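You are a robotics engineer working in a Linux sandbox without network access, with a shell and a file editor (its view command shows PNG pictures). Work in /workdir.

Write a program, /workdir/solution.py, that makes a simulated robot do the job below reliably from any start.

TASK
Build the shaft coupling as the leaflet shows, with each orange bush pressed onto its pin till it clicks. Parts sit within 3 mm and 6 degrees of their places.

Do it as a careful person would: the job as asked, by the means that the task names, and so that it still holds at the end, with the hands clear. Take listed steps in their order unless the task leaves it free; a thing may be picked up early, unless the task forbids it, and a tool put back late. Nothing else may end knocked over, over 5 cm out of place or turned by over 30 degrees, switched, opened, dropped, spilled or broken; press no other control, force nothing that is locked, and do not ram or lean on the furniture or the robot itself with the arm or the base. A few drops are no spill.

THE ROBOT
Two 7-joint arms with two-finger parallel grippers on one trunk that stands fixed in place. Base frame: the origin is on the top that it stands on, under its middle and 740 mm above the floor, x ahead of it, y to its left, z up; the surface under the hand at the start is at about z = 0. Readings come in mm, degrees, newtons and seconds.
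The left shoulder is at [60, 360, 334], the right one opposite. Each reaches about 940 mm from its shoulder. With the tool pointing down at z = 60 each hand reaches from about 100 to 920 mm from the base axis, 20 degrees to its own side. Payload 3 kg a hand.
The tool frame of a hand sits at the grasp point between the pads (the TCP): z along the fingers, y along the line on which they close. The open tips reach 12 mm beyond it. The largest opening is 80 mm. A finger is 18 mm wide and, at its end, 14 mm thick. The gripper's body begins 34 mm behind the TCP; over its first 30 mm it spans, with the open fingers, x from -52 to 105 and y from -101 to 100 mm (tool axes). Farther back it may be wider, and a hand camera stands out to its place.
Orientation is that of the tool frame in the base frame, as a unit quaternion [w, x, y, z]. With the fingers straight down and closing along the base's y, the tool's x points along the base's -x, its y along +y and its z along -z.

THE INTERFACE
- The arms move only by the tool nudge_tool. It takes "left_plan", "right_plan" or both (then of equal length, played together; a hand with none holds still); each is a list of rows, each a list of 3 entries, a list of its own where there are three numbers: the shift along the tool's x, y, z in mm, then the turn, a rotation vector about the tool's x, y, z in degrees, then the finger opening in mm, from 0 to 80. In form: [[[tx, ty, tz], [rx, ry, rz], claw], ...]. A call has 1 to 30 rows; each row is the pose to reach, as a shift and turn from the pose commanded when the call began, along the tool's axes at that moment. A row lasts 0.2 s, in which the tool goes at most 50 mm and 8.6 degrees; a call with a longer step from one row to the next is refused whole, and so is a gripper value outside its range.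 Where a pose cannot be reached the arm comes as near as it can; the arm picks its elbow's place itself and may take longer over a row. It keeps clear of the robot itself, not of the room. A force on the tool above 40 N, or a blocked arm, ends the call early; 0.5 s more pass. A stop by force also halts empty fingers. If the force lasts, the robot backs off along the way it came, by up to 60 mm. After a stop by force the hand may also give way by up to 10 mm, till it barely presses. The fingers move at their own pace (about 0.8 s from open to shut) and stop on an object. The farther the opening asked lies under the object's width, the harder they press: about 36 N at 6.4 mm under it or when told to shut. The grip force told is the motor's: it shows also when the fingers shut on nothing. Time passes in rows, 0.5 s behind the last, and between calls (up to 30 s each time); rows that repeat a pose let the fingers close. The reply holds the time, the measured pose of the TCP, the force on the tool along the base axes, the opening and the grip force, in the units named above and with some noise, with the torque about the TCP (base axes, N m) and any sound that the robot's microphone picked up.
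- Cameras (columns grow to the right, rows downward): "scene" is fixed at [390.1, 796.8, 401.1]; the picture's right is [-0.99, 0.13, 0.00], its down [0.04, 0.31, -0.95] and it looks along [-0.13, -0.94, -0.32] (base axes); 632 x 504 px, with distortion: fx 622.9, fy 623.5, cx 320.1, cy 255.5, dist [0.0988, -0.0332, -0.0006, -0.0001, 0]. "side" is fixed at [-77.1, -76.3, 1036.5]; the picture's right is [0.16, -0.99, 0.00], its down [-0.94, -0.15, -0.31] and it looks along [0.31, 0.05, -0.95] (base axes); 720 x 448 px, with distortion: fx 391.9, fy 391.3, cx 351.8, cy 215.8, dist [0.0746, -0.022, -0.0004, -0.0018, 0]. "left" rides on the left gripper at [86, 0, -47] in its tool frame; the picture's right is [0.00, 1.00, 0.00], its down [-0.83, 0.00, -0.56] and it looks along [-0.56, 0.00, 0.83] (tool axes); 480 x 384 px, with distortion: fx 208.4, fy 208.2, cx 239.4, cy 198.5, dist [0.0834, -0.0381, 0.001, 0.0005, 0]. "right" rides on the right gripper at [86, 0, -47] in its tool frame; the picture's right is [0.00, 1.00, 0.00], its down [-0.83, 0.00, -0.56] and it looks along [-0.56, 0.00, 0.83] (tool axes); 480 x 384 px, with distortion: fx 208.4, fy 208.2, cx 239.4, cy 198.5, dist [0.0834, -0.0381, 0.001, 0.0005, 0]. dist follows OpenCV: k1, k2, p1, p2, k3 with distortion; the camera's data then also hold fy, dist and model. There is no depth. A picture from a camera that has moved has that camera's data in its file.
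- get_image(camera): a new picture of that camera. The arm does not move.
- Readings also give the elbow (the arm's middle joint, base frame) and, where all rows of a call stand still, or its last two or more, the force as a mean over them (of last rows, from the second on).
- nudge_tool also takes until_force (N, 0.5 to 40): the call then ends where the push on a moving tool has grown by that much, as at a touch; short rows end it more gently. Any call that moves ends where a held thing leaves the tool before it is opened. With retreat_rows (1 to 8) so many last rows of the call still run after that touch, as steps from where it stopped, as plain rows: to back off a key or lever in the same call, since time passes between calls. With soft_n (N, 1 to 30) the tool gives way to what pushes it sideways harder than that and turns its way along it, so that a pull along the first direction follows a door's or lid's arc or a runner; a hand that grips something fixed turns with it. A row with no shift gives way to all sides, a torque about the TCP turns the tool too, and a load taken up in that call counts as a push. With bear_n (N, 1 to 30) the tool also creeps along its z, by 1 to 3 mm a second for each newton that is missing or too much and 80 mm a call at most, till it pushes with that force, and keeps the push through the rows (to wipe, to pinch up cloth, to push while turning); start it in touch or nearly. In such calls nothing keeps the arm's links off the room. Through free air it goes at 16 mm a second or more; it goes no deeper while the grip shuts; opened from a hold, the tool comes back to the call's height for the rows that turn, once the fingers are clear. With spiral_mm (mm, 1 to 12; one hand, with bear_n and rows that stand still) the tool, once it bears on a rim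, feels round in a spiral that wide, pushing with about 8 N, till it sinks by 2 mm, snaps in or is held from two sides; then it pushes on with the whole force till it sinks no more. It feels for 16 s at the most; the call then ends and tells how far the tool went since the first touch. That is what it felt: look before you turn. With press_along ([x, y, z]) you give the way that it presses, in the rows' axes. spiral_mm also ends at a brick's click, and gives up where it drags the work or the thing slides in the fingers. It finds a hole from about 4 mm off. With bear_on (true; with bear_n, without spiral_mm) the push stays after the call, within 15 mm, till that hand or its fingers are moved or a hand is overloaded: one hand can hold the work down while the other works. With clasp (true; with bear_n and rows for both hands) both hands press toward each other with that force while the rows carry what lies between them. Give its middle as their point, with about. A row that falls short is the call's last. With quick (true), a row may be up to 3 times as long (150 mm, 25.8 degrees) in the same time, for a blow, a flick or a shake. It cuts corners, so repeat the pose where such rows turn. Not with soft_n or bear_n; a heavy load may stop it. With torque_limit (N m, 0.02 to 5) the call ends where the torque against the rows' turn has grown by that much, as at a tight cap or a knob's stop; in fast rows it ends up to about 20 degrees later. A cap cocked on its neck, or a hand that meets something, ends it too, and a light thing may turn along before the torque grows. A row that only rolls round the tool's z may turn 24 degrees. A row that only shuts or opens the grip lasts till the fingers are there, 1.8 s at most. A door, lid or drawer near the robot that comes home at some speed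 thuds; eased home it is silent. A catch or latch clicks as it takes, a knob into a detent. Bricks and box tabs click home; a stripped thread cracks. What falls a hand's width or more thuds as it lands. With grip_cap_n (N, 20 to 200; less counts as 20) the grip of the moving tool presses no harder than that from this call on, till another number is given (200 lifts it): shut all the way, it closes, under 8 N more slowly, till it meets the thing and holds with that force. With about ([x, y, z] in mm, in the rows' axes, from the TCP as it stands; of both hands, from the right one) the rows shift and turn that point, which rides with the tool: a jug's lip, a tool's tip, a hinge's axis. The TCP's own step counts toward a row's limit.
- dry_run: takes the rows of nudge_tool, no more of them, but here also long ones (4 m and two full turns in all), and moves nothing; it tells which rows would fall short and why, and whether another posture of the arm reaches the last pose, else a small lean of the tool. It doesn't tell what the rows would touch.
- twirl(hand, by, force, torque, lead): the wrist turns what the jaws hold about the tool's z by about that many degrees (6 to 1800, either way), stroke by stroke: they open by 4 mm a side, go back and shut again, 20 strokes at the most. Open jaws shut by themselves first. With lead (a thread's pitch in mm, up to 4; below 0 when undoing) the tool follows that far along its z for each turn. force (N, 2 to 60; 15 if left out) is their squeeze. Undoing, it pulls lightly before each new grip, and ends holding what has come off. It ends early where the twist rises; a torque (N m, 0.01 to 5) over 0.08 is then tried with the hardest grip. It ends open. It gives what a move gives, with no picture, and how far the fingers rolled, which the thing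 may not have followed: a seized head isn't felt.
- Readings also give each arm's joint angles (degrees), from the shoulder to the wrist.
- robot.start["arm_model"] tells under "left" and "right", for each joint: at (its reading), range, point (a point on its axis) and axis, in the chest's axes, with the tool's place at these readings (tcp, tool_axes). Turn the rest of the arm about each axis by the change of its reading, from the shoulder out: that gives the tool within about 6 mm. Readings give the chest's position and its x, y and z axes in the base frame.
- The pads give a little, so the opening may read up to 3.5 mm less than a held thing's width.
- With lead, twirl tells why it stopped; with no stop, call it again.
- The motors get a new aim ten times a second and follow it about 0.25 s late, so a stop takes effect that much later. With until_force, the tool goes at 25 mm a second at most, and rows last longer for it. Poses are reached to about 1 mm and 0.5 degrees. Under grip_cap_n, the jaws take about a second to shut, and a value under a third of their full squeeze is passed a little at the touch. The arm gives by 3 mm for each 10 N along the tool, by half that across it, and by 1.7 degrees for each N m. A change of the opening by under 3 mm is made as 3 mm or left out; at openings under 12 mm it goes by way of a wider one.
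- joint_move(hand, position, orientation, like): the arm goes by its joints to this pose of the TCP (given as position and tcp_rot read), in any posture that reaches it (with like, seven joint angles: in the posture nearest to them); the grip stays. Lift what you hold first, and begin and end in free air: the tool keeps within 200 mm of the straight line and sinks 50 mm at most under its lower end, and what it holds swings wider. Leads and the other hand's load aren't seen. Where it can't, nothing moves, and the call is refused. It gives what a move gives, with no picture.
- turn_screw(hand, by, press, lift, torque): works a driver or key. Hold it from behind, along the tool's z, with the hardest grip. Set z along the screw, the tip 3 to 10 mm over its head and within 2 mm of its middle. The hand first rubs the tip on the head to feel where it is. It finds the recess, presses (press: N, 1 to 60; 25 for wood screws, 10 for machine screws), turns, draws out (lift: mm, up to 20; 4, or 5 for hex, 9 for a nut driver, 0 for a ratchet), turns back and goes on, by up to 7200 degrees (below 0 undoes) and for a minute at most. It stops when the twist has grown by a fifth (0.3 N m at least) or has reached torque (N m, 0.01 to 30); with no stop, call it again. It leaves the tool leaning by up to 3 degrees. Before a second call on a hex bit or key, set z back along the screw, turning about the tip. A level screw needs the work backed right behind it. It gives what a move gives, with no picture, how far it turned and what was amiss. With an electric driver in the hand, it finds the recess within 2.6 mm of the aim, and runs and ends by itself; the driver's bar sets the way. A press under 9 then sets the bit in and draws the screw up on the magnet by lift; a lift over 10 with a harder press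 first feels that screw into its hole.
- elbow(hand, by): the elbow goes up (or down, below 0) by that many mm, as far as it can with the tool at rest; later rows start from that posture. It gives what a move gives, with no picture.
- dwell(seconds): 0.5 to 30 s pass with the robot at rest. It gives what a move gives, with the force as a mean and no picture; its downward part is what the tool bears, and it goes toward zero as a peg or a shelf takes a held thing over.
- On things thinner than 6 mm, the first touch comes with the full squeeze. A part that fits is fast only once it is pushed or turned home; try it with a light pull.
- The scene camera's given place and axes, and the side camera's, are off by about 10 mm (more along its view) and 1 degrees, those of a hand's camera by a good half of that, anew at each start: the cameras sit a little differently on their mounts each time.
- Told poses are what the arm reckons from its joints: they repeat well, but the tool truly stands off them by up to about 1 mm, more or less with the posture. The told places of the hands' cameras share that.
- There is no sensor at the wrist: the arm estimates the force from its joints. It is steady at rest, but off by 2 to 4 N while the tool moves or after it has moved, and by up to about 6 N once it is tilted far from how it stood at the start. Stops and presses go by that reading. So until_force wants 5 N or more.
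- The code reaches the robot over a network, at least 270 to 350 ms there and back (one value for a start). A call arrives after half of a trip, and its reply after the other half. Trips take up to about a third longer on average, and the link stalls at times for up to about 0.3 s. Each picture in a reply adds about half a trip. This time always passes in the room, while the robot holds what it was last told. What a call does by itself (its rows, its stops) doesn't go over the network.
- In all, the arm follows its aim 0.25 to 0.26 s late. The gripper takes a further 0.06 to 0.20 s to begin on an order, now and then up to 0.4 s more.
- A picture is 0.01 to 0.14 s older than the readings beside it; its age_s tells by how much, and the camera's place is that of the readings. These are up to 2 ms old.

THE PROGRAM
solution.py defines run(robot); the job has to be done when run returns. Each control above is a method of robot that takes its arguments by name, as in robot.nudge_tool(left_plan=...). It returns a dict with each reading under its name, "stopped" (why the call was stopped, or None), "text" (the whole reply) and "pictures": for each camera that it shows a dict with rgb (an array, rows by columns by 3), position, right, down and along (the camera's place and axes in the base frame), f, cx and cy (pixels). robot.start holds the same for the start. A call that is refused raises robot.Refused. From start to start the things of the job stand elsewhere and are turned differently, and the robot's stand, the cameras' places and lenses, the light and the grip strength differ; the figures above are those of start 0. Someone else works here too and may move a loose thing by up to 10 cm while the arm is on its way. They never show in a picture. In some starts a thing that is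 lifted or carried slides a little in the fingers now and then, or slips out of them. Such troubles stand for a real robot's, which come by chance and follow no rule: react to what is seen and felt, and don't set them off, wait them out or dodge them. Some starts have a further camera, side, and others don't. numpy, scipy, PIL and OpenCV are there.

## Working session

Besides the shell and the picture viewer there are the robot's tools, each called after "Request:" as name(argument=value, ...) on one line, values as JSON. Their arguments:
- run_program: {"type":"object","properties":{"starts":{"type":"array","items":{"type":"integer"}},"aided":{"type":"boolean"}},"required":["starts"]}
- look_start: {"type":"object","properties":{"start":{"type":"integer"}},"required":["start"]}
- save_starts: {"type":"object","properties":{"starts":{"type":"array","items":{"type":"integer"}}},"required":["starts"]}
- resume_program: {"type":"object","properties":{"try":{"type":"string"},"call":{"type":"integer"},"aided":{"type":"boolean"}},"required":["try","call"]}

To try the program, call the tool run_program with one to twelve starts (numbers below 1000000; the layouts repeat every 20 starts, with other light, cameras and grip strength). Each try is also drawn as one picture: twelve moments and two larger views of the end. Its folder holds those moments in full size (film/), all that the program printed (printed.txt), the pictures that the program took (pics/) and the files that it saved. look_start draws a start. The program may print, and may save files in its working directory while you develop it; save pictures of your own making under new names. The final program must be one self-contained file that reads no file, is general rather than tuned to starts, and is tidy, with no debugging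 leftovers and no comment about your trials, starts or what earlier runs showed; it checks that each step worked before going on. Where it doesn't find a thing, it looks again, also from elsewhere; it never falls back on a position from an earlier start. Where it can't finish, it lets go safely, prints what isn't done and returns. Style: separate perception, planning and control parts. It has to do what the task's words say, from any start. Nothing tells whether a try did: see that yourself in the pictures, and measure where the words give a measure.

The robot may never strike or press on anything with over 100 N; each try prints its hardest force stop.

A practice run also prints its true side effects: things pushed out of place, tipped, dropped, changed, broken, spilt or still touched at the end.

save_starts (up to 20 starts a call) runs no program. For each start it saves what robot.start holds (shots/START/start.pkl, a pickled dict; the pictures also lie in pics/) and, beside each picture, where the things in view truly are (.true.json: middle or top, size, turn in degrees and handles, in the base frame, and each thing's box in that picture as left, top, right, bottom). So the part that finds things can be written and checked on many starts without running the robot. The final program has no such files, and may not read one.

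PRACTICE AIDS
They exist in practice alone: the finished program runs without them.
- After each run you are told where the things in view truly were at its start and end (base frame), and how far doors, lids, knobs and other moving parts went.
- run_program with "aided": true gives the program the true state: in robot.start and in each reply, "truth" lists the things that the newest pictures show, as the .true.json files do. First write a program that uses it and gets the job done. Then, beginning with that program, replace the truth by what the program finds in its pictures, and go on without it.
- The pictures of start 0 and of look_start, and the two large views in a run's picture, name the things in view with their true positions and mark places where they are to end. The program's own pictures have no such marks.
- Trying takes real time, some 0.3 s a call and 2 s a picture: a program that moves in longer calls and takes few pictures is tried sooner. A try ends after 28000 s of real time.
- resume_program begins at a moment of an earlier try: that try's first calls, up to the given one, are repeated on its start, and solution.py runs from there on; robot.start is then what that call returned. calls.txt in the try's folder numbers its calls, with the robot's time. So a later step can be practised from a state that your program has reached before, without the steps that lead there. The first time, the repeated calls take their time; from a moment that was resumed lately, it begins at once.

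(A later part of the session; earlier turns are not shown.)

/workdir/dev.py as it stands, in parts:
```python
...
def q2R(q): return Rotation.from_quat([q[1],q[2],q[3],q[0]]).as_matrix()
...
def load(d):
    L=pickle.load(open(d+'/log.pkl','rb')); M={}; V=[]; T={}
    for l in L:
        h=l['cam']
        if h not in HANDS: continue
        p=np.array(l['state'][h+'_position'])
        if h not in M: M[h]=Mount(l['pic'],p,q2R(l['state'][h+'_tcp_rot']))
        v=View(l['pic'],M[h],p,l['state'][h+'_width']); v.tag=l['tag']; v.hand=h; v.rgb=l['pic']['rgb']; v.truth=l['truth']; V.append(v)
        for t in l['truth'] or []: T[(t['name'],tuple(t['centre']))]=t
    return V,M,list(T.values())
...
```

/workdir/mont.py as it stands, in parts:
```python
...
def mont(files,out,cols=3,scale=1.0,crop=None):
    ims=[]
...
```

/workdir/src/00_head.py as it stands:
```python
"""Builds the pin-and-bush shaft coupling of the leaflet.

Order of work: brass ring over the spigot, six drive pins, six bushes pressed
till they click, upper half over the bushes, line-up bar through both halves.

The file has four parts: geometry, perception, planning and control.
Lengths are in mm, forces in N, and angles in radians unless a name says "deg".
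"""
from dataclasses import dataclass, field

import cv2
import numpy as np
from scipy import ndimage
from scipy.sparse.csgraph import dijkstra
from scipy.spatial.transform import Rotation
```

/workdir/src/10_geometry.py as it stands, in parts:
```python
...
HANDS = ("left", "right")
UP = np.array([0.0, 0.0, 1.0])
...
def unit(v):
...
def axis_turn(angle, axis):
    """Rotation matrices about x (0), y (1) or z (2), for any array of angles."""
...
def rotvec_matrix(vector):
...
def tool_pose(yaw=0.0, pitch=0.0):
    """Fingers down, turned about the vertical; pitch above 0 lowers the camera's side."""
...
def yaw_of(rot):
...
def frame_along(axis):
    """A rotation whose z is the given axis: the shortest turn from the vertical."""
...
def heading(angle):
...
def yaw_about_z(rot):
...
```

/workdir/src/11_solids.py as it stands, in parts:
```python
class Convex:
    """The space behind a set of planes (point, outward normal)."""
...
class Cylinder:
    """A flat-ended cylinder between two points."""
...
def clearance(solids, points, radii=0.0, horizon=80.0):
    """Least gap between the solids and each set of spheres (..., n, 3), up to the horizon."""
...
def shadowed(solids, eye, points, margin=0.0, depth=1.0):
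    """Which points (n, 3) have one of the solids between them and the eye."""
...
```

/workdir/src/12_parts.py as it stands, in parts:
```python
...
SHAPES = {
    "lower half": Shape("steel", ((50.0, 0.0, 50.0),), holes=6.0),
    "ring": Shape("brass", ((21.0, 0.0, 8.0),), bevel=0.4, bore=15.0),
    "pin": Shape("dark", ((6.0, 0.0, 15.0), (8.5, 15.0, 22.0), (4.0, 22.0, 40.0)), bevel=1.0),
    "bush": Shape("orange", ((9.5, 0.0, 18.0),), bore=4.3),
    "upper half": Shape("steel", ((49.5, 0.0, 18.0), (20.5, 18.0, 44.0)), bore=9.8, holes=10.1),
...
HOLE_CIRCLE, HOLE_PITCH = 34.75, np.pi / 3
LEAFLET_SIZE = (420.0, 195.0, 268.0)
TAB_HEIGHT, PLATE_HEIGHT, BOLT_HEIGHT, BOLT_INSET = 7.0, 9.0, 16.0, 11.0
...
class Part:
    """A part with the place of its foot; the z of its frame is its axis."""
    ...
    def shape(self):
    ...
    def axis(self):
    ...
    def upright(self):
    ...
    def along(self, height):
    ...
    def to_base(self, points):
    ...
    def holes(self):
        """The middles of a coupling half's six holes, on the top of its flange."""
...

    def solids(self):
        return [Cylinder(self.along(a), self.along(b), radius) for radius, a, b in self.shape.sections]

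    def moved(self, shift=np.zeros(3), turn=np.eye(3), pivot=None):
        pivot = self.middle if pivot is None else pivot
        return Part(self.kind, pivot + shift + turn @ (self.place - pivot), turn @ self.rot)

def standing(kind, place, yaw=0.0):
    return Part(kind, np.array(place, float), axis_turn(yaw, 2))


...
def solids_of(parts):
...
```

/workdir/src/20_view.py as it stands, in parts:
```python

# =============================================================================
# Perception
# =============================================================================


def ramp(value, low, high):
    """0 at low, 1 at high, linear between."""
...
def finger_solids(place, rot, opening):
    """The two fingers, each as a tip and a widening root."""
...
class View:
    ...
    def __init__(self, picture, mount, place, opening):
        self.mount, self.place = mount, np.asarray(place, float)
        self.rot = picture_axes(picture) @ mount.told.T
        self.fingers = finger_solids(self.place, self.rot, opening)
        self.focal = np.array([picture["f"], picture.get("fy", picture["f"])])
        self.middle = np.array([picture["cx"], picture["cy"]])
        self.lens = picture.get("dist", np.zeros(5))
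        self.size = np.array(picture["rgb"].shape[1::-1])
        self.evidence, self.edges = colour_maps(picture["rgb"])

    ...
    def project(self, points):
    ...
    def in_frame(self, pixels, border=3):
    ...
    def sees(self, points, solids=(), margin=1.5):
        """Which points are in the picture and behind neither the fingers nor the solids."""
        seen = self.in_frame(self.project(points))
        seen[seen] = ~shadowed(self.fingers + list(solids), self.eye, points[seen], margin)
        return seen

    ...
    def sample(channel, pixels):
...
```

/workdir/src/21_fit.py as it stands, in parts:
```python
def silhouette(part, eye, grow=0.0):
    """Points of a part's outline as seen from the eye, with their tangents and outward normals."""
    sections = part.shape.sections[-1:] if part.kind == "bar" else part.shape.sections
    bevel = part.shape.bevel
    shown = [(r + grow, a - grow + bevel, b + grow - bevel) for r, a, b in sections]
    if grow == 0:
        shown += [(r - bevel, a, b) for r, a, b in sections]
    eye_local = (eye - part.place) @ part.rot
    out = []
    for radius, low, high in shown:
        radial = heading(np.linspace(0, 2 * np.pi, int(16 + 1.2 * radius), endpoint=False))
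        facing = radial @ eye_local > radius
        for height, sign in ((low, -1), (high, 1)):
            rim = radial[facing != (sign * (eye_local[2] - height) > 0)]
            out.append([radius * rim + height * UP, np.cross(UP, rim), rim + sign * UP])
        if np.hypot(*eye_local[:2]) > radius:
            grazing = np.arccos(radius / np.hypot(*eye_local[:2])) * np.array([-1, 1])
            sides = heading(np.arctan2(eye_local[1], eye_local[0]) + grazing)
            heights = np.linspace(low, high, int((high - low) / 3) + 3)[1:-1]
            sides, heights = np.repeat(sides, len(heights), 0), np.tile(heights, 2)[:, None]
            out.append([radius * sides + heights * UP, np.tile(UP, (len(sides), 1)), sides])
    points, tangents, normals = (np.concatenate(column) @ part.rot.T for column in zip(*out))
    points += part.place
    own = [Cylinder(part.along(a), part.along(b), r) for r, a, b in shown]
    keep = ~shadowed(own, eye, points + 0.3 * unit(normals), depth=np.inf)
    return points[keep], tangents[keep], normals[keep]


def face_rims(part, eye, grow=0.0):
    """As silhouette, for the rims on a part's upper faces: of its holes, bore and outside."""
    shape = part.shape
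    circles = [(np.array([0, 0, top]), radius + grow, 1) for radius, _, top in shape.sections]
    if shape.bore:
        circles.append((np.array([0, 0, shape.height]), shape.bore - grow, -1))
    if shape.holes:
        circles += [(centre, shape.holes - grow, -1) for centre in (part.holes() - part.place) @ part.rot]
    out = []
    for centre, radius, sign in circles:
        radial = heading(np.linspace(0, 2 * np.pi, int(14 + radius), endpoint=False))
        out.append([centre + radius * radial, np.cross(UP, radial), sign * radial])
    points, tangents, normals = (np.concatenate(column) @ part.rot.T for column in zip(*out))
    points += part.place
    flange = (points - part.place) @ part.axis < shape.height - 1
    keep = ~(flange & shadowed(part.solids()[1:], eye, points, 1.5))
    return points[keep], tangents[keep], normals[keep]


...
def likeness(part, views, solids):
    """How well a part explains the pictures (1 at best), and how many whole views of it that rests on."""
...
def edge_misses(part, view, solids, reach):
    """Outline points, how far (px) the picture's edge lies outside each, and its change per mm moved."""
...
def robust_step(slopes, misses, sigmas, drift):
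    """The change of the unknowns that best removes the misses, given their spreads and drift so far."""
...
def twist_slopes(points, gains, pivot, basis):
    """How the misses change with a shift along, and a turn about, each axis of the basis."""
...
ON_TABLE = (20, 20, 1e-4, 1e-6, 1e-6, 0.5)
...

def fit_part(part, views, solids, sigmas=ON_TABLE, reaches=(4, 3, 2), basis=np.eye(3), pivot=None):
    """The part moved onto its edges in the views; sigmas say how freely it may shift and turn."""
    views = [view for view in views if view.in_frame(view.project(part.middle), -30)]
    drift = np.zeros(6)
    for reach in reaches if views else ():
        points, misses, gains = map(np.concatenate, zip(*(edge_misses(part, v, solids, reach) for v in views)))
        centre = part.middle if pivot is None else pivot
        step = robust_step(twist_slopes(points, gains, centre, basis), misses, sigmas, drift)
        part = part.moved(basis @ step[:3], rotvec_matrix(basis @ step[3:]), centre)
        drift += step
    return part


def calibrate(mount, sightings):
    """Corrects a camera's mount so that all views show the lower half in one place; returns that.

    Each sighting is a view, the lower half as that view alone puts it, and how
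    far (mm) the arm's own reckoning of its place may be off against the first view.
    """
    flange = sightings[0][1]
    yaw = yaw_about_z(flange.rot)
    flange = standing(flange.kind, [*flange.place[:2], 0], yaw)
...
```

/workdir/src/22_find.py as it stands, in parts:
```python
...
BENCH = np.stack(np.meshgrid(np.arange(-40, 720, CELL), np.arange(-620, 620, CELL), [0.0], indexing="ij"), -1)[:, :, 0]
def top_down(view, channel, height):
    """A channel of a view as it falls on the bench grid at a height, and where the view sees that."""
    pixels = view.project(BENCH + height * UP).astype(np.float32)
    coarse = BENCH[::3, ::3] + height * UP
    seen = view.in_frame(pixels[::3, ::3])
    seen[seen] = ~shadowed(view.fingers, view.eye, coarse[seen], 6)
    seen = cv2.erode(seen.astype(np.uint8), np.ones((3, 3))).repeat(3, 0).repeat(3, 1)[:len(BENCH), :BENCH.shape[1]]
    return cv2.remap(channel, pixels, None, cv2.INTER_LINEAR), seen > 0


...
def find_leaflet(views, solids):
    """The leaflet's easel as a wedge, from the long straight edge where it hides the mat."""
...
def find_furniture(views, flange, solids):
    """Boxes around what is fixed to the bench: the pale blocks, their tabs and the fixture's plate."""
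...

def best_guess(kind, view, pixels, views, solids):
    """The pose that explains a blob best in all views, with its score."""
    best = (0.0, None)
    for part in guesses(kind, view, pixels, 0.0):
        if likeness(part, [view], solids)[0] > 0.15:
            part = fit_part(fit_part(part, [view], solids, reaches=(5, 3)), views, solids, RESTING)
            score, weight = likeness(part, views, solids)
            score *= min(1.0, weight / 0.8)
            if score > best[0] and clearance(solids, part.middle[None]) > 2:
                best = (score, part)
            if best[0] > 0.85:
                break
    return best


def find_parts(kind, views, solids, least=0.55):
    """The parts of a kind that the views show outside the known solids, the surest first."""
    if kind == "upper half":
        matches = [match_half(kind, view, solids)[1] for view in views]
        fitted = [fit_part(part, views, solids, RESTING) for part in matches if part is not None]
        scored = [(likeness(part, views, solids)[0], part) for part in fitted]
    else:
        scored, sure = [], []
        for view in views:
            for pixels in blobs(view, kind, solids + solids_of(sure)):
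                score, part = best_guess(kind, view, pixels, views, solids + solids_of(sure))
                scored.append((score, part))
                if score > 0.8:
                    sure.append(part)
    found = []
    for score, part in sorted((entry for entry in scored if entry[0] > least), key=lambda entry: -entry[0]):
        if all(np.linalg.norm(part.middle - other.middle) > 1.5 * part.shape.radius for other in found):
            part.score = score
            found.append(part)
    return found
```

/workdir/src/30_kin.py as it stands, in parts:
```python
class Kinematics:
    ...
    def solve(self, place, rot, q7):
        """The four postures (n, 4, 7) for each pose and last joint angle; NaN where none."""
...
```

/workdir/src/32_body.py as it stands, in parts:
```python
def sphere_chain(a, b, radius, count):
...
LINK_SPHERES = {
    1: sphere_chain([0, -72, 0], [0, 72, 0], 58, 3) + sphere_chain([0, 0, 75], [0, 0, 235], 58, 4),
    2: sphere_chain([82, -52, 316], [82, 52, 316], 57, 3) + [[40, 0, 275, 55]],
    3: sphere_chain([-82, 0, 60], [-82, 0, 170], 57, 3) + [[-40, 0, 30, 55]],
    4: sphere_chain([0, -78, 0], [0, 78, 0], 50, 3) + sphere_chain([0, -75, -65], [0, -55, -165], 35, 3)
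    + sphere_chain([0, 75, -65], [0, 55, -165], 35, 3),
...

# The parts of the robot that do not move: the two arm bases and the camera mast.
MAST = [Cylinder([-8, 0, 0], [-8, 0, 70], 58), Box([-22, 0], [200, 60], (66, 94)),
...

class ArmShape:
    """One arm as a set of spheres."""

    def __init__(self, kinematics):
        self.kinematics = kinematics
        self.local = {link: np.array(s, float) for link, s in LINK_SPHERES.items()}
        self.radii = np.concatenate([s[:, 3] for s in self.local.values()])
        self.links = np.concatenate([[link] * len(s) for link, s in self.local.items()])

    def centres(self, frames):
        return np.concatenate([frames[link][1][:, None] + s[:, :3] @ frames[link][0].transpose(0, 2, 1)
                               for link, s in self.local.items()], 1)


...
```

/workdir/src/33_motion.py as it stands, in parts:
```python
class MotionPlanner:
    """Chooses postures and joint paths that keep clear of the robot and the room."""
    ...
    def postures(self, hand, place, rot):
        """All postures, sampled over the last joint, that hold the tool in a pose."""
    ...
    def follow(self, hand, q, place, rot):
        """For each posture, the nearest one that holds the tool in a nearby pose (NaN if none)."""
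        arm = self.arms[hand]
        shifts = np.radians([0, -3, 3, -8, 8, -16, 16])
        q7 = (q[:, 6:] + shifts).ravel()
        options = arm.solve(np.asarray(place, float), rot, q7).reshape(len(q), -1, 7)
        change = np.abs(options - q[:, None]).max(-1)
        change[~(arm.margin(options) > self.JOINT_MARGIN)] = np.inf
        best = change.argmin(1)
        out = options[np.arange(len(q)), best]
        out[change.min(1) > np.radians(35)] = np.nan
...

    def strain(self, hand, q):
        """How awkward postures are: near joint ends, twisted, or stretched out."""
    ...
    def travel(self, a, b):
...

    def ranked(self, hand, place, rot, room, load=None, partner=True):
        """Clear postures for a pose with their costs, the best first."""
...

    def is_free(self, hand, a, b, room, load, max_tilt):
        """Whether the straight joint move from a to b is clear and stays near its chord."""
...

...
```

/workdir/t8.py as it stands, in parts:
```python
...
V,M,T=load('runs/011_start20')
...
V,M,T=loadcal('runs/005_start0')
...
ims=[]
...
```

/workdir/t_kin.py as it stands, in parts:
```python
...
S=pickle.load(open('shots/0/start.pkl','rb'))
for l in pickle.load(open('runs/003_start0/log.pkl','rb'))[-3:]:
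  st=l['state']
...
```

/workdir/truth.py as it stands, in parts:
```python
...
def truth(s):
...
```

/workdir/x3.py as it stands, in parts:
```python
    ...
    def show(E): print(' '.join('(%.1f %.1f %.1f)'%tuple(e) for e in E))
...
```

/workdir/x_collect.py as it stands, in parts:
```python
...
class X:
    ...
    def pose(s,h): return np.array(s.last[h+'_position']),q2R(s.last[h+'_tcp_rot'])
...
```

View /workdir/v/show.png

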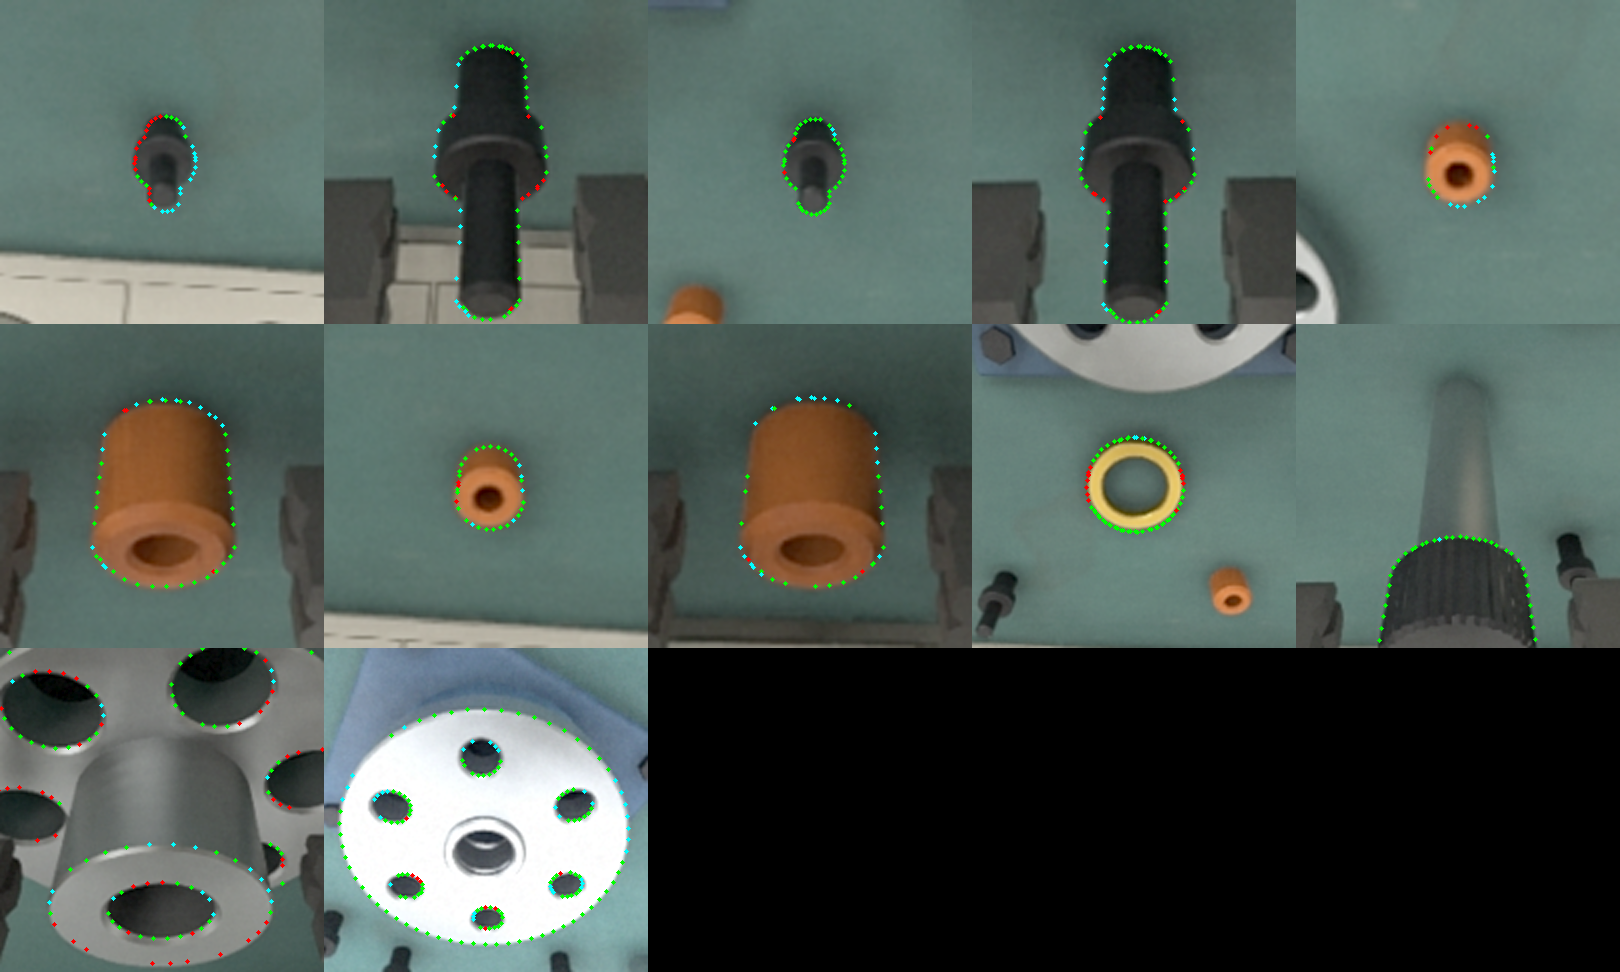

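```bash
cd /workdir; python - <<'E'
s=open('src/21_fit.py').read()
a=s.index("    sections = part.shape.sections[-1:]"); b=s.index("    eye_local")
s=s[:a]+'''    shape = part.shape
    shown = []
    for radius, low, high in shape.sections[-1:] if part.kind == "bar" else shape.sections:
        inner = max(low, shape.bevel), min(high, shape.height - shape.bevel)
        shown.append((radius + grow, inner[0] - grow, inner[1] + grow))
        if inner != (low, high) and grow == 0:
            shown.append((radius - shape.bevel, low, high))
'''+s[b:]
a=s.index("    drift = np.zeros(6)\n"); b=s.index("def calibrate")
s=s[:a]+'''    drift = np.zeros(7)
    for reach in reaches if views else ():
        points, misses, gains = map(np.concatenate, zip(*(edge_misses(part, v, solids, reach) for v in views)))
        centre = part.middle if pivot is None else pivot
        # The last unknown is by how much blur and shadow thicken the part all round.
        slopes = np.c_[twist_slopes(points, gains, centre, basis), np.ones(len(misses))]
        step = robust_step(slopes, misses, np.r_[sigmas, 0.3], drift)
        part = part.moved(basis @ step[:3], rotvec_matrix(basis @ step[3:6]), centre)
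        drift[:6] += step[:6]
    return part


'''+s[b:]
open('src/21_fit.py','w').write(s)
s=open('src/12_parts.py').read()
s=s.replace('((9.5, 0.0, 18.0),), bore=4.3','((9.5, 0.0, 18.0),), bevel=1.4, bore=4.3').replace("(4.0, 22.0, 40.0)), bevel=1.0)","(4.0, 22.0, 40.0)), bevel=1.2)")
s=s.replace('''    def solids(self):
''','''    def solids(self):
        if self.kind == "ring":
            corners = self.to_base(18.3 * heading(np.linspace(0, 2 * np.pi, 11)) + 4 * UP)
            return [Cylinder(1.1 * a - 0.1 * b, 1.1 * b - 0.1 * a, 4.2) for a, b in zip(corners, corners[1:])]
''')
open('src/12_parts.py','w').write(s)
E
python t8.py | tail -8
cat > t9.py <<'E'
exec(open('dev.py').read())
L=pickle.load(open('runs/003_start0/log.pkl','rb')); ims=[]
def proj(p,P):
    R=np.stack([p['right'],p['down'],p['along']],1);c=(np.array(P)-p['position'])@R; x=c[...,0]/c[...,2]; y=c[...,1]/c[...,2]; k1,k2=p['dist'][:2]; r2=x*x+y*y; d=1+k1*r2+k2*r2*r2
    return np.stack([p['f']*x*d+p['cx'],p['fy']*y*d+p['cy']],-1)
for l in L:
    if l['cam']!='scene': continue
    p=np.array(l['state']['left_position']); R=q2R(l['state']['left_tcp_rot']); v=R.T@unit(p-l['pic']['position']); print(l['tag'],p,v)
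    if abs(v[1])>.85:
        gx,gz=np.meshgrid(np.arange(-110,140,.5),np.arange(-170,40,.5)); uv=proj(l['pic'],p+np.stack([gx,0*gx,gz],-1)@R.T).astype(np.float32)
        im=cv2.remap(l['pic']['rgb'][...,::-1],uv,None,cv2.INTER_CUBIC)
        for x in range(-100,140,20): cv2.line(im,(2*(x+110),0),(2*(x+110),420),(0,255,255) if x==0 else (0,160,0),1); cv2.putText(im,str(x),(2*(x+110)-10,415),0,.35,(0,0,255))
        for z in range(-160,40,20): cv2.line(im,(0,2*(z+170)),(500,2*(z+170)),(0,255,255) if z==0 else (0,160,0),1); cv2.putText(im,str(z),(0,2*(z+170)),0,.35,(0,0,255))
        ims.append(im)
mont(ims[:3],'v/show.png',3,1)
E
python t9.py
```

```text
pin [ 437.06 -115.05    0.  ] [ 438.21 -114.29    0.  ] [ 436.16 -114.37    1.85]
pin [372.82  46.49   0.  ] [373.11  46.73   0.  ] [372.13  46.7    1.13]
bush [ 363.13 -240.28    0.  ] [ 364.28 -239.74    0.  ] [ 362.78 -239.77    0.9 ]
bush [439.64   3.39   0.  ] [441.27   3.65   0.  ] [439.16   3.63   1.08]
ring [381.68 -45.6    0.  ] [378.17 -46.03   7.03]
bar [330.95  99.46   0.  ] [330.81  99.53   0.07]
upper half [ 409.53 -330.61    0.  ] [ 409.21 -330.58    0.48]
lower half [329.79   9.45   0.  ] [329.79   9.43   0.04]
side [359.1 479.5 200.2] [-0.04 -0.84  0.54]
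front [360.7 479.7 200.2] [ 0.85 -0.04  0.53]
front20 [359.5 480.4 200.2] [ 0.85 -0.03  0.53]
front0 [359.8 480.  200.2] [ 0.84 -0.04  0.54]
obl [360.  479.5 200.1] [ 0.6  -0.59  0.53]
oblnear [369.9 601.2 280.5] [ 0.61 -0.59  0.53]
sidenear [370.7 598.9 279.4] [-0.04 -0.85  0.52]
frontnear [369.6 600.4 279.9] [ 0.85 -0.03  0.52]
frontnear0 [370.2 600.2 279.7] [ 0.85 -0.03  0.52]
 [369.9 400.  300.3] [ 0.05 -0.97  0.25]
```

```bash
cd /workdir; sed -i 's/abs(v\[1\])>.85/abs(v[1])>.83/' t9.py; python t9.py >/dev/null
```

```text
(no output)
```

View /workdir/v/show.png

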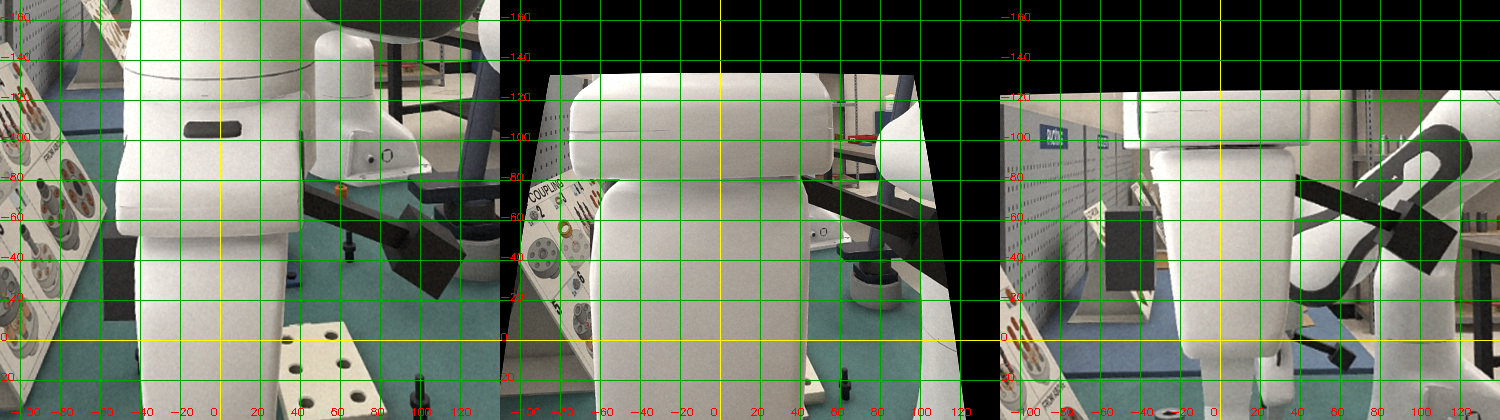

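```bash
cd /workdir; python - <<'E'
s=open('src/21_fit.py').read()
a=s.index("def fit_part"); b=s.index("def calibrate")
s=s[:a]+'''def fit_group(parts, views, solids, sigmas=ON_TABLE, reaches=(4, 3, 2), basis=np.eye(3), pivot=None):
    """The parts moved as one onto their edges in the views; sigmas say how freely they shift and turn."""
    views = [view for view in views if view.in_frame(view.project(parts[0].middle), -30)]
    sigmas, drift = np.r_[sigmas, [0.3] * len(parts)], np.zeros(6 + len(parts))
    for reach in reaches if views else ():
        centre = parts[0].middle if pivot is None else pivot
        slopes, misses = [], []
        for index, part in enumerate(parts):
            others = list(solids) + solids_of(other for other in parts if other is not part)
            for view in views:
                points, miss, gains = edge_misses(part, view, others, reach)
                # Blur and shadow thicken each part all round by an unknown amount.
                thicker = np.tile(np.arange(len(parts)) == index, (len(miss), 1))
                slopes.append(np.c_[twist_slopes(points, gains, centre, basis), thicker])
                misses.append(miss)
        step = robust_step(np.concatenate(slopes), np.concatenate(misses), sigmas, drift)
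        parts = [part.moved(basis @ step[:3], rotvec_matrix(basis @ step[3:6]), centre) for part in parts]
        drift[:6] += step[:6]
    return parts


def fit_part(part, *args, **options):
    return fit_group([part], *args, **options)[0]


def fit_held(held, view, solids):
    """A held part (in the tool frame) as a view shows it; it is taken to slide mainly downward."""
    part = held.seen_from(view.place, view.rot)
    slides = [part.moved(-drop * UP) for drop in np.arange(-2, 16, 2.0)]
    part = max(slides, key=lambda slid: likeness(slid, [view], solids)[0] - 0.01 * np.linalg.norm(slid.place - part.place))
    basis = axis_turn(yaw_of(view.rot), 2)
    sigmas = (2, 2, 5, 0.01, 0.05, 0.1) if held.shape.holes else (0.03, 0.1, 5, 1e-4, 0.003, 1e-4)
    part = fit_part(part, [view], solids, sigmas, basis=basis, pivot=view.place)
    return part.in_frame_of(view.place, view.rot), likeness(part, [view], solids)[0]


'''+s[b:]
open('src/21_fit.py','w').write(s)

s=open('src/12_parts.py').read()
s=s.replace('''

def standing(''','''
    def in_frame_of(self, place, rot):
        """The part in the frame of a tool at that pose."""
        return Part(self.kind, (self.place - place) @ rot, rot.T @ self.rot)

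    def seen_from(self, place, rot):
        """The reverse: a part given in the tool frame, in the base frame."""
        return Part(self.kind, place + rot @ self.place, rot @ self.rot)


def standing(''')
s=s.replace("LEAFLET_SIZE","STEPS = {\"ring\": 1, \"pin\": 6, \"bush\": 6, \"upper half\": 1, \"bar\": 1}\n# Height of each part's foot when it is home, and how far above that it first meets its seat.\nSEATS = {\"ring\": (50.0, 3.0), \"pin\": (35.0, 15.0), \"bush\": (57.0, 18.0), \"upper half\": (58.0, 17.0), \"bar\": (27.0, 75.0)}\nLEAFLET_SIZE",1)
open('src/12_parts.py','w').write(s)

s=open('src/20_view.py').read()
s=s.replace("self.fingers = finger_solids","self.in_the_way = finger_solids").replace("self.fingers +","self.in_the_way +").replace("behind neither the fingers nor the solids","behind neither the hand nor the solids")
open('src/20_view.py','w').write(s)
s=open('src/22_find.py').read()
s=s.replace("view.fingers","view.in_the_way").replace("            part.score = score\n","")
s=s.replace('''            score *= min(1.0, weight / 0.8)
''','''            score *= min(1.0, weight / 0.8) * min(1.0, mat_around(part, views, solids) / 0.85)
''')
s=s.replace('''def best_guess(''','''def mat_around(part, views, solids):
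    """The share of the bench around a part that shows as mat, in the view where it is greatest."""
    ring = part.middle * [1, 1, 0] + (part.shape.height / 2 + 25) * heading(np.arange(24) * np.pi / 12)
    shares = [0.0]
    for view in views:
        seen = view.sees(ring, solids + part.solids())
        if seen.sum() > 5:
            shares.append(view.sample(view.evidence["mat"], view.project(ring[seen])).mean())
    return max(shares)


def best_guess(''')
open('src/22_find.py','w').write(s)

s=open('src/33_motion.py').read()
s=s.replace('''        """For each posture, the nearest one that holds the tool in a nearby pose (NaN if none)."""
''','''        """For each posture, the nearest one that holds the tool in its nearby pose (NaN if none)."""
''').replace("arm.solve(np.asarray(place, float), rot, q7).reshape(len(q), -1, 7)","arm.solve(place.repeat(len(shifts), 0), rot.repeat(len(shifts), 0), q7).reshape(len(q), -1, 7)")
a=s.index("    def ranked"); b=s.index("    def is_free")
open('x_ranked.py','w').write(s[a:b]); s=s[:a]+s[b:]
open('src/33_motion.py','w').write(s)
s=open('src/30_kin.py').read()
s='''
# =============================================================================
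# Planning
# =============================================================================

'''+s
open('src/30_kin.py','w').write(s)
# the robot's fixed parts are needed by perception too
s=open('src/32_body.py').read()
a=s.index("# The parts of the robot that do not move"); b=s.index("class ArmShape")
open('src/13_bench.py','w').write("\n"+s[a:b].rstrip()+'''


TABLE = Convex([([0, 0, 0], UP)])
WALL = Convex([([740, 0, 0], [-1, 0, 0])])
# No loose part stands higher than this; a travelling hand keeps above it.
ABOVE_PARTS = Convex([([0, 0, 96], UP)])
# Holds the leaflet wherever it stands, until it has been seen.
LEAFLET_ZONE = Convex([([400, 0, 0], [-1, 0, 0.6]), ([0, 0, 268], UP)])
''')
open('src/32_body.py','w').write(s[:a].rstrip()+"\n\n\n"+s[b:])
E
cat > src/23_scene.py <<'E'

class Scene:
    """What is known of the bench: its furniture, the loose parts and the coupling so far."""

    SEARCH_ORDER = ("upper half", "ring", "bush", "bar", "pin")

    def __init__(self, robot_solids):
        self.robot_solids = robot_solids
        self.leaflet, self.furniture = None, []
        self.built, self.loose = [], []

    @property
    def flange(self):
        return self.built[0]

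    def fitted(self, kind):
        return [part for part in self.built if part.kind == kind]

    def solids(self, *without):
        """All that can hide a part or be in the hand's way, but for the given parts."""
        parts = [part for part in self.built + self.loose if part not in without]
        return self.robot_solids + [self.leaflet] * bool(self.leaflet) + self.furniture + solids_of(parts)

    def room(self):
        """What a travelling arm keeps clear of."""
        return [ABOVE_PARTS, WALL, self.leaflet or LEAFLET_ZONE] + solids_of(self.built[-2:])

    def missing(self):
        """The kinds of which fewer parts are known than the coupling takes."""
        return [kind for kind, count in STEPS.items() if sum(p.kind == kind for p in self.built + self.loose) < count]

    def furnish(self, views):
        """Finds the leaflet and the fixed things; tells whether the leaflet was seen."""
        self.leaflet = find_leaflet(views, self.robot_solids + self.flange.solids())
        self.furniture = []
        self.loose = find_parts("upper half", views, self.solids())[:1]
        self.furniture = find_furniture(views, self.flange, self.solids(self.flange))
        return self.leaflet is not None

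    def gone(self, part, views):
        """Whether the views show that a loose part is no longer where it was."""
        others = self.solids(part)
        score, weight = likeness(part, views, others)
        if weight < 0.6 or score > 0.6:
            return False
        found = fit_part(part, views, others)
        return likeness(found, views, others)[0] < 0.5 or np.linalg.norm(found.middle - part.middle) > 5

    def differs(self, view):
        """Whether a part has left, or come to, the bench near the hand."""
        def near(part):
            return np.hypot(*(part.middle - view.place)[:2]) < 170

        return (any(self.gone(part, [view]) for part in self.loose if near(part))
                or any(near(part) for kind in self.SEARCH_ORDER if len(self.fitted(kind)) < STEPS[kind]
                       for part in find_parts(kind, [view], self.solids(), 0.75)))

    def update(self, views):
        """Forgets the loose parts that have gone and takes in those that are new."""
        self.loose = [part for part in self.loose if not self.gone(part, views)]
        for kind in self.SEARCH_ORDER:
            if len(self.fitted(kind)) < STEPS[kind]:
                self.loose += find_parts(kind, views, self.solids(), 0.55 if kind in self.missing() else 0.75)

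    def measure_coupling(self, views):
        """Fits the coupling as built so far to close views, in the reckoning of the arm that took them."""
        level = [part.moved(-self.flange.place[2] * UP) for part in self.built]
        self.built = fit_group(level, views, self.solids(*self.built), (3, 3, 0.5, 1e-6, 1e-6, 0.05))

    def seats(self, kind):
        """The poses in which the next part of a kind would be home."""
        flange, height = self.flange, SEATS[kind][0]
        if kind == "pin":
            centres = flange.holes()
        elif kind == "bush":
            centres = [pin.place for pin in self.fitted("pin")]
        else:
            centres = [(self.fitted("upper half") or [flange])[0].place]
        taken = [part.place for part in self.fitted(kind)]
        return [standing(kind, [x, y, flange.place[2] + height], yaw_about_z(flange.rot))
                for x, y, _ in centres if all(np.hypot(x - p[0], y - p[1]) > 10 for p in taken)]

    def free_places(self, kind, near):
        """Poses on open mat where a part can be stood, the best first."""
        grid = BENCH[100:260:10, 130:490:10].reshape(-1, 1, 3)
        gap = clearance(self.solids(), grid + 6 * UP, horizon=110.0) - SHAPES[kind].radius
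        cost = np.linalg.norm(grid[:, 0] - near, axis=1) - 4 * gap + 1e3 * (gap < 35)
        return [standing(kind, grid[index, 0]) for index in np.argsort(cost)[:40:8]]
E
cat > src/34_grasp.py <<'E'

def finger_points(opening):
    """Points on the surface of both fingers, in the tool frame."""
    points = [[x, y, 12] for x in np.linspace(-9, 9, 5) for y in np.linspace(0, 14, 4)]
    for z, thick, half in ((6, 14.6, 9.2), (0, 15.3, 9.4), (-7, 16, 9.5), (-15, 21, 10), (-24, 26, 11), (-33, 31, 11.5)):
        points += [[x, y, z] for x in (-half, half) for y in np.linspace(0, thick, 4)]
        points += [[x, y, z] for x in (-half / 2, 0, half / 2) for y in (0, thick)]
    points = np.array(points) + [0, opening / 2, 0]
    return np.vstack([points, points * [1, -1, 1]])


# Spheres that follow the gripper's body closely: palm, camera with its rod, rear box and wrist.
BODY_SPHERES = np.array(
    [[x, y, -45, 12] for x in (-11, 0, 11) for y in np.linspace(-90, 90, 15)]
    + sphere_chain([0, -70, -72], [0, 70, -72], 32, 7) + sphere_chain([90, -8, -52], [90, 8, -52], 18, 2)
    + sphere_chain([35, 0, -76], [70, 0, -62], 8, 4)
    + [[-40, y, z, 14] for y in (-33, -11, 11, 33) for z in (-48, -66)]
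    + [[0, 0, -140, 48]] + [[x, y, -122, 30] for x in (-38, 38) for y in (-38, 38)], float)

# How far above a part's foot the fingers end when they hold it.
FINGER_FLOOR = {"ring": 2.5, "pin": 25.0, "bush": 4.5, "upper half": 26.0, "bar": 77.5}
LYING_BAR_FLOOR = 50.0


@dataclass
class Reach:
    """A tool pose that is reached straight from above, for the sake of a part."""

    part: Part
    place: np.ndarray
    rot: np.ndarray
    opening: float
    cost: float
    top: float = 0.0
    hand: str = ""
    posture: np.ndarray = field(default=None, repr=False)

    @property
    def hover(self):
        return np.array([*self.place[:2], self.top])

    @property
    def held(self):
        return self.part.in_frame_of(self.place, self.rot)


def grip_floor(part):
    return LYING_BAR_FLOOR if part.kind == "bar" and not part.upright else FINGER_FLOOR[part.kind]


def grip_width(part):
    return max(2 * radius for radius, _, top in part.shape.sections[::-1] if top > grip_floor(part) + 1
               and (top - grip_floor(part) < 30))


def grip_place(part, rot):
    """Where the TCP stands to hold a part with the tool so turned."""
    corners = np.array([[x, 0, z] for x in (-9, 9) for z in (12, -7)]) @ rot.T
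    place = part.along(grip_floor(part) - (corners @ part.axis).min())
    support = min(solid.centre[2] - solid.half * abs(solid.axis[2]) - solid.radius * np.hypot(*solid.axis[:2])
                  for solid in part.solids())
    return place + UP * max(0.0, support + 2.5 - place[2] - corners[:, 2].min())


def load_spheres(held):
    """Spheres that wrap a held part, in the tool frame."""
    spheres = []
    for radius, low, high in held.shape.sections:
        if radius < 16:
            spheres += sphere_chain(held.along(low + radius / 2), held.along(high), radius + 1, int((high - low) / radius) + 2)
        else:
            size = max((high - low) / 2, 7)
            ring = (radius - size + 2) * heading(np.arange(12) * np.pi / 6) + (low + high) / 2 * UP
            spheres += [[*point, size + 1] for point in held.to_base(ring)]
    return np.array(spheres)


def pick_options(part):
    """The ways to take a part. One that lies is taken so that a tilt of the hand stands it up."""
    if part.upright:
        turns = [(part, frame_along(part.axis) @ tool_pose(yaw, np.radians(pitch)), abs(pitch) / 15)
                 for yaw in np.radians(np.arange(0, 360, 15)) for pitch in (0, -10, 10, -20, 20, -32)]
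    else:
        ends = [part] + [part.moved(turn=rotvec_matrix(np.pi * UP))] * (part.kind == "bush")
        turns = [(end, tool_pose(np.arctan2(-end.axis[1], -end.axis[0]), np.radians(pitch)), (24 - pitch) / 15)
                 for end in ends for pitch in (24, 18, 10, 0, -10)]
    return [Reach(end, grip_place(end, rot), rot, grip_width(end) + spare, cost)
            for end, rot, cost in turns for spare in (14, 7)]


def upright_turn(held, yaw):
    """How the tool is turned, at a yaw, for the held part to stand upright."""
    return tool_pose(yaw, np.arctan2(-held.axis[0], -held.axis[2]))


def set_down_options(held, targets, opening):
    """The ways to bring a held part to one of the target poses."""
    options = []
    for target in targets:
        yaws = yaw_about_z(target.rot) + np.radians(np.arange(0, 360, 15))
        if held.shape.holes:
            yaws = yaws[::4] - yaw_about_z(upright_turn(held, 0.0) @ held.rot)
        for yaw in yaws:
            rot = upright_turn(held, yaw)
            options.append(Reach(target, target.place - rot @ held.place, rot, opening, 0.0))
    return options


def press_options(bush):
    """The ways to set both fingertips on a seated bush, beside its pin."""
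    return [Reach(bush, bush.along(bush.shape.height + 12), tool_pose(yaw), 12.0, 0.0)
            for yaw in np.radians(np.arange(0, 360, 15))]


def view_options(point, bearing, solids):
    """Poses from which the hand's camera looks down on a point from a little to one side."""
    options = []
    for lean, height in ((80, 270), (150, 260), (10, 300)):
        eye = point * [1, 1, 0] + lean * heading(bearing) + height * UP
        blocked = shadowed(solids, eye, point[None] * [1, 1, 0] + 10 * UP, 10)[0]
        for yaw in np.radians(np.arange(0, 360, 30)):
            rot = tool_pose(yaw, np.radians(-25))
            place = eye - rot @ [86, 0, -47]
            hidden = shadowed(finger_solids(place, rot, 20), eye, point[None] * [1, 1, 0], 12)[0]
            options.append(Reach(None, place, rot, 20.0, abs(lean - 80) / 100 + 3 * blocked + 4 * hidden, place[2]))
    return options


class GraspPlanner:
    """Picks the best of a list of reaches: clear for the hand, and easy for the arm."""

    LEAST_GAP, AMPLE_GAP = 1.5, 8.0

    def __init__(self, motion):
        self.motion = motion

    def crowding(self, solids, points, radii):
        """Least gap of each set of points, and by how much all solids together come too near."""
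        gaps = np.array([clearance([solid], points, radii, self.AMPLE_GAP) for solid in solids])
        return gaps.min(0), (1 - gaps / self.AMPLE_GAP).sum(0)

    def roomy(self, options, solids, load=None):
        """The options in which the hand fits between the solids, with their costs and hover heights."""
        places, rots = np.array([o.place for o in options]), np.array([o.rot for o in options])
        rises = np.array([0, 12, 28, 50, 75])[:, None, None] * UP

        def swept(local):
            return (places[:, None, None] + (local @ rots.transpose(0, 2, 1))[:, None] + rises).reshape(len(options), -1, 3)

        shapes = {opening: finger_points(opening) for opening in {o.opening for o in options}}
        finger_gap, finger_cost = self.crowding(solids, swept(np.array([shapes[o.opening] for o in options])), 0.0)
        body_gap, body_cost = self.crowding(solids + [TABLE], swept(BODY_SPHERES[:, :3]), np.tile(BODY_SPHERES[:, 3] + 2, len(rises)))
        kept = []
        for index in np.flatnonzero(np.minimum(finger_gap, body_gap) > self.LEAST_GAP):
            option = options[index]
            spheres = np.vstack([LINK_SPHERES[6], load_spheres(option.held) if load is None else load])
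            hang = (spheres[:, 3] - spheres[:, :3] @ option.rot[2]).max()
            option.top = max(ABOVE_PARTS.offsets[0] + self.motion.ROOM_GAP + hang + 4, option.place[2] + 40)
            option.cost += 1.5 * (finger_cost[index] + body_cost[index])
            kept.append(option)
        return kept

    def ranked(self, hand, options, scene, load=None, partner=True):
        """Yields the options that the arm can reach, each with its posture at the top, the best first."""
        motion, entries = self.motion, []
        for index, option in enumerate(options):
            q = motion.postures(hand, option.hover, option.rot)
            cost = option.cost + motion.strain(hand, q) + 0.2 * motion.travel(q, motion.posture[hand])
            order = np.argsort(cost)
            _, distinct = np.unique(np.round(q[order] / 0.45), axis=0, return_index=True)
            entries += [(cost[i], index, q[i]) for i in order[distinct]]
        entries.sort(key=lambda entry: entry[0])
        room, things, done = scene.room(), [TABLE, WALL] + scene.solids()[len(scene.robot_solids):], set()
        for start in range(0, len(entries), 150):
            batch = [entry for entry in entries[start:start + 150] if entry[1] not in done]
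            if not batch:
                continue
            cost, index, q = (np.array(column) for column in zip(*batch))
            robot, free = motion.gaps(hand, q, room, load, partner)
            good = (robot > motion.ROBOT_GAP) & (free > motion.ROOM_GAP)
            lower, rots = q, np.array([options[i].rot for i in index])
            for share in (0.33, 0.67, 1.0):
                places = np.array([options[i].hover + share * (options[i].place - options[i].hover) for i in index])
                lower = motion.follow(hand, lower, places, rots)
                good &= np.isfinite(lower[:, 0])
                lower = np.where(good[:, None], lower, q)
                near, free = motion.gaps(hand, lower, things, None, partner, with_hand=False)
                good &= (near > motion.ROBOT_GAP - 4) & (free > motion.ROOM_GAP)
                robot = np.minimum(robot, near)
            cost = cost + np.maximum(45 - robot, 0) / 25 + np.maximum(motion.strain(hand, lower) - motion.strain(hand, q), 0)
            for k in np.flatnonzero(good)[np.argsort(cost[good])]:
                if index[k] not in done:
                    done.add(index[k])
                    yield replace(options[index[k]], hand=hand, posture=q[k], cost=cost[k])
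E
sed -i 's/from dataclasses import dataclass, field/from dataclasses import dataclass, field, replace/' src/00_head.py
cat > t10.py <<'E'
exec(open('dev.py').read())
from truth import truth
NAME={'ring':'brass','bush':'orange','upper half':'upper','bar':'line','pin':'drive'}
for s in map(int,sys.argv[1:]) if sys.argv[1:] else range(20):
    st=pickle.load(open(f'shots/{s}/start.pkl','rb')); mp=MotionPlanner(st); gp=GraspPlanner(mp); sc=Scene(mp.fixed); T=truth(s)
    for h,sg in (('left',1),('right',-1)):
        q=mp.postures(h,[260,sg*640,330],tool_pose(sg*np.radians(55))); mp.posture[h]=q[mp.strain(h,q).argmin()]
    lf=[t for t in T if t['name']=='leaflet'][0]; back=heading(np.radians(lf['yaw']+90)); side=np.cross(UP,back); foot=np.array([*lf['centre'][:2],0])-99*back
    sc.leaflet=Convex([(foot,195*UP-268*back),(foot+195*back,back),(268*UP,UP),(foot+212*side,side),(foot-212*side,-side)])
    sc.built=[standing('lower half',[2000,0,0])]
    for t in T:
        for k in NAME:
            if t['name'].startswith(NAME[k]): sc.loose.append(standing(k,[*t['centre'][:2],0]))
    t0=time.time(); out=''
    for k in STEPS:
        for p in [p for p in sc.loose if p.kind==k]:
            o=gp.roomy(pick_options(p),sc.solids()); r=[next(gp.ranked(h,o,sc),None) for h in HANDS]
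            b=min([x for x in r if x],key=lambda x:x.cost,default=None)
            if b is None or b.cost>3: out+=' | %s %s n=%d '%(k,p.place[:2].astype(int),len(o))+('NONE' if b is None else '%s %.1f tilt %.0f q %s'%(b.hand[0],b.cost,np.degrees(np.arccos(-b.rot[2,2])),np.degrees(b.posture).astype(int)))
        sc.loose=[p for p in sc.loose if p.kind!=k]
    print(s,'%.0fs'%(time.time()-t0),out,flush=True)
E
timeout 560 python t10.py 0 2 3
```

```text
0 18s  | pin [173 252] n=110 NONE | bush [ 105 -228] n=44 l 3.4 tilt 20 q [-80  19  -5 132   0   7   5] | bush [ 179 -278] n=48 l 4.9 tilt 32 q [-51  30 -29 119 -37  13 -99]
2 18s  | bush [ 191 -326] n=34 NONE | upper half [ 202 -448] n=152 NONE
3 18s  | pin [214 370] n=98 r 6.6 tilt 32 q [ 35  66  57  73 -21  61  95] | pin [275 380] n=288 l 4.5 tilt 32 q [  0 -19   4 166   3  64   1] | pin [138 194] n=248 r 3.2 tilt 10 q [ 64  14  16 132   0  24 -24] | pin [87 36] n=4 r 4.6 tilt 32 q [ 71   6   7 137  18  64  22] | bush [ 165 -330] n=6 NONE
```

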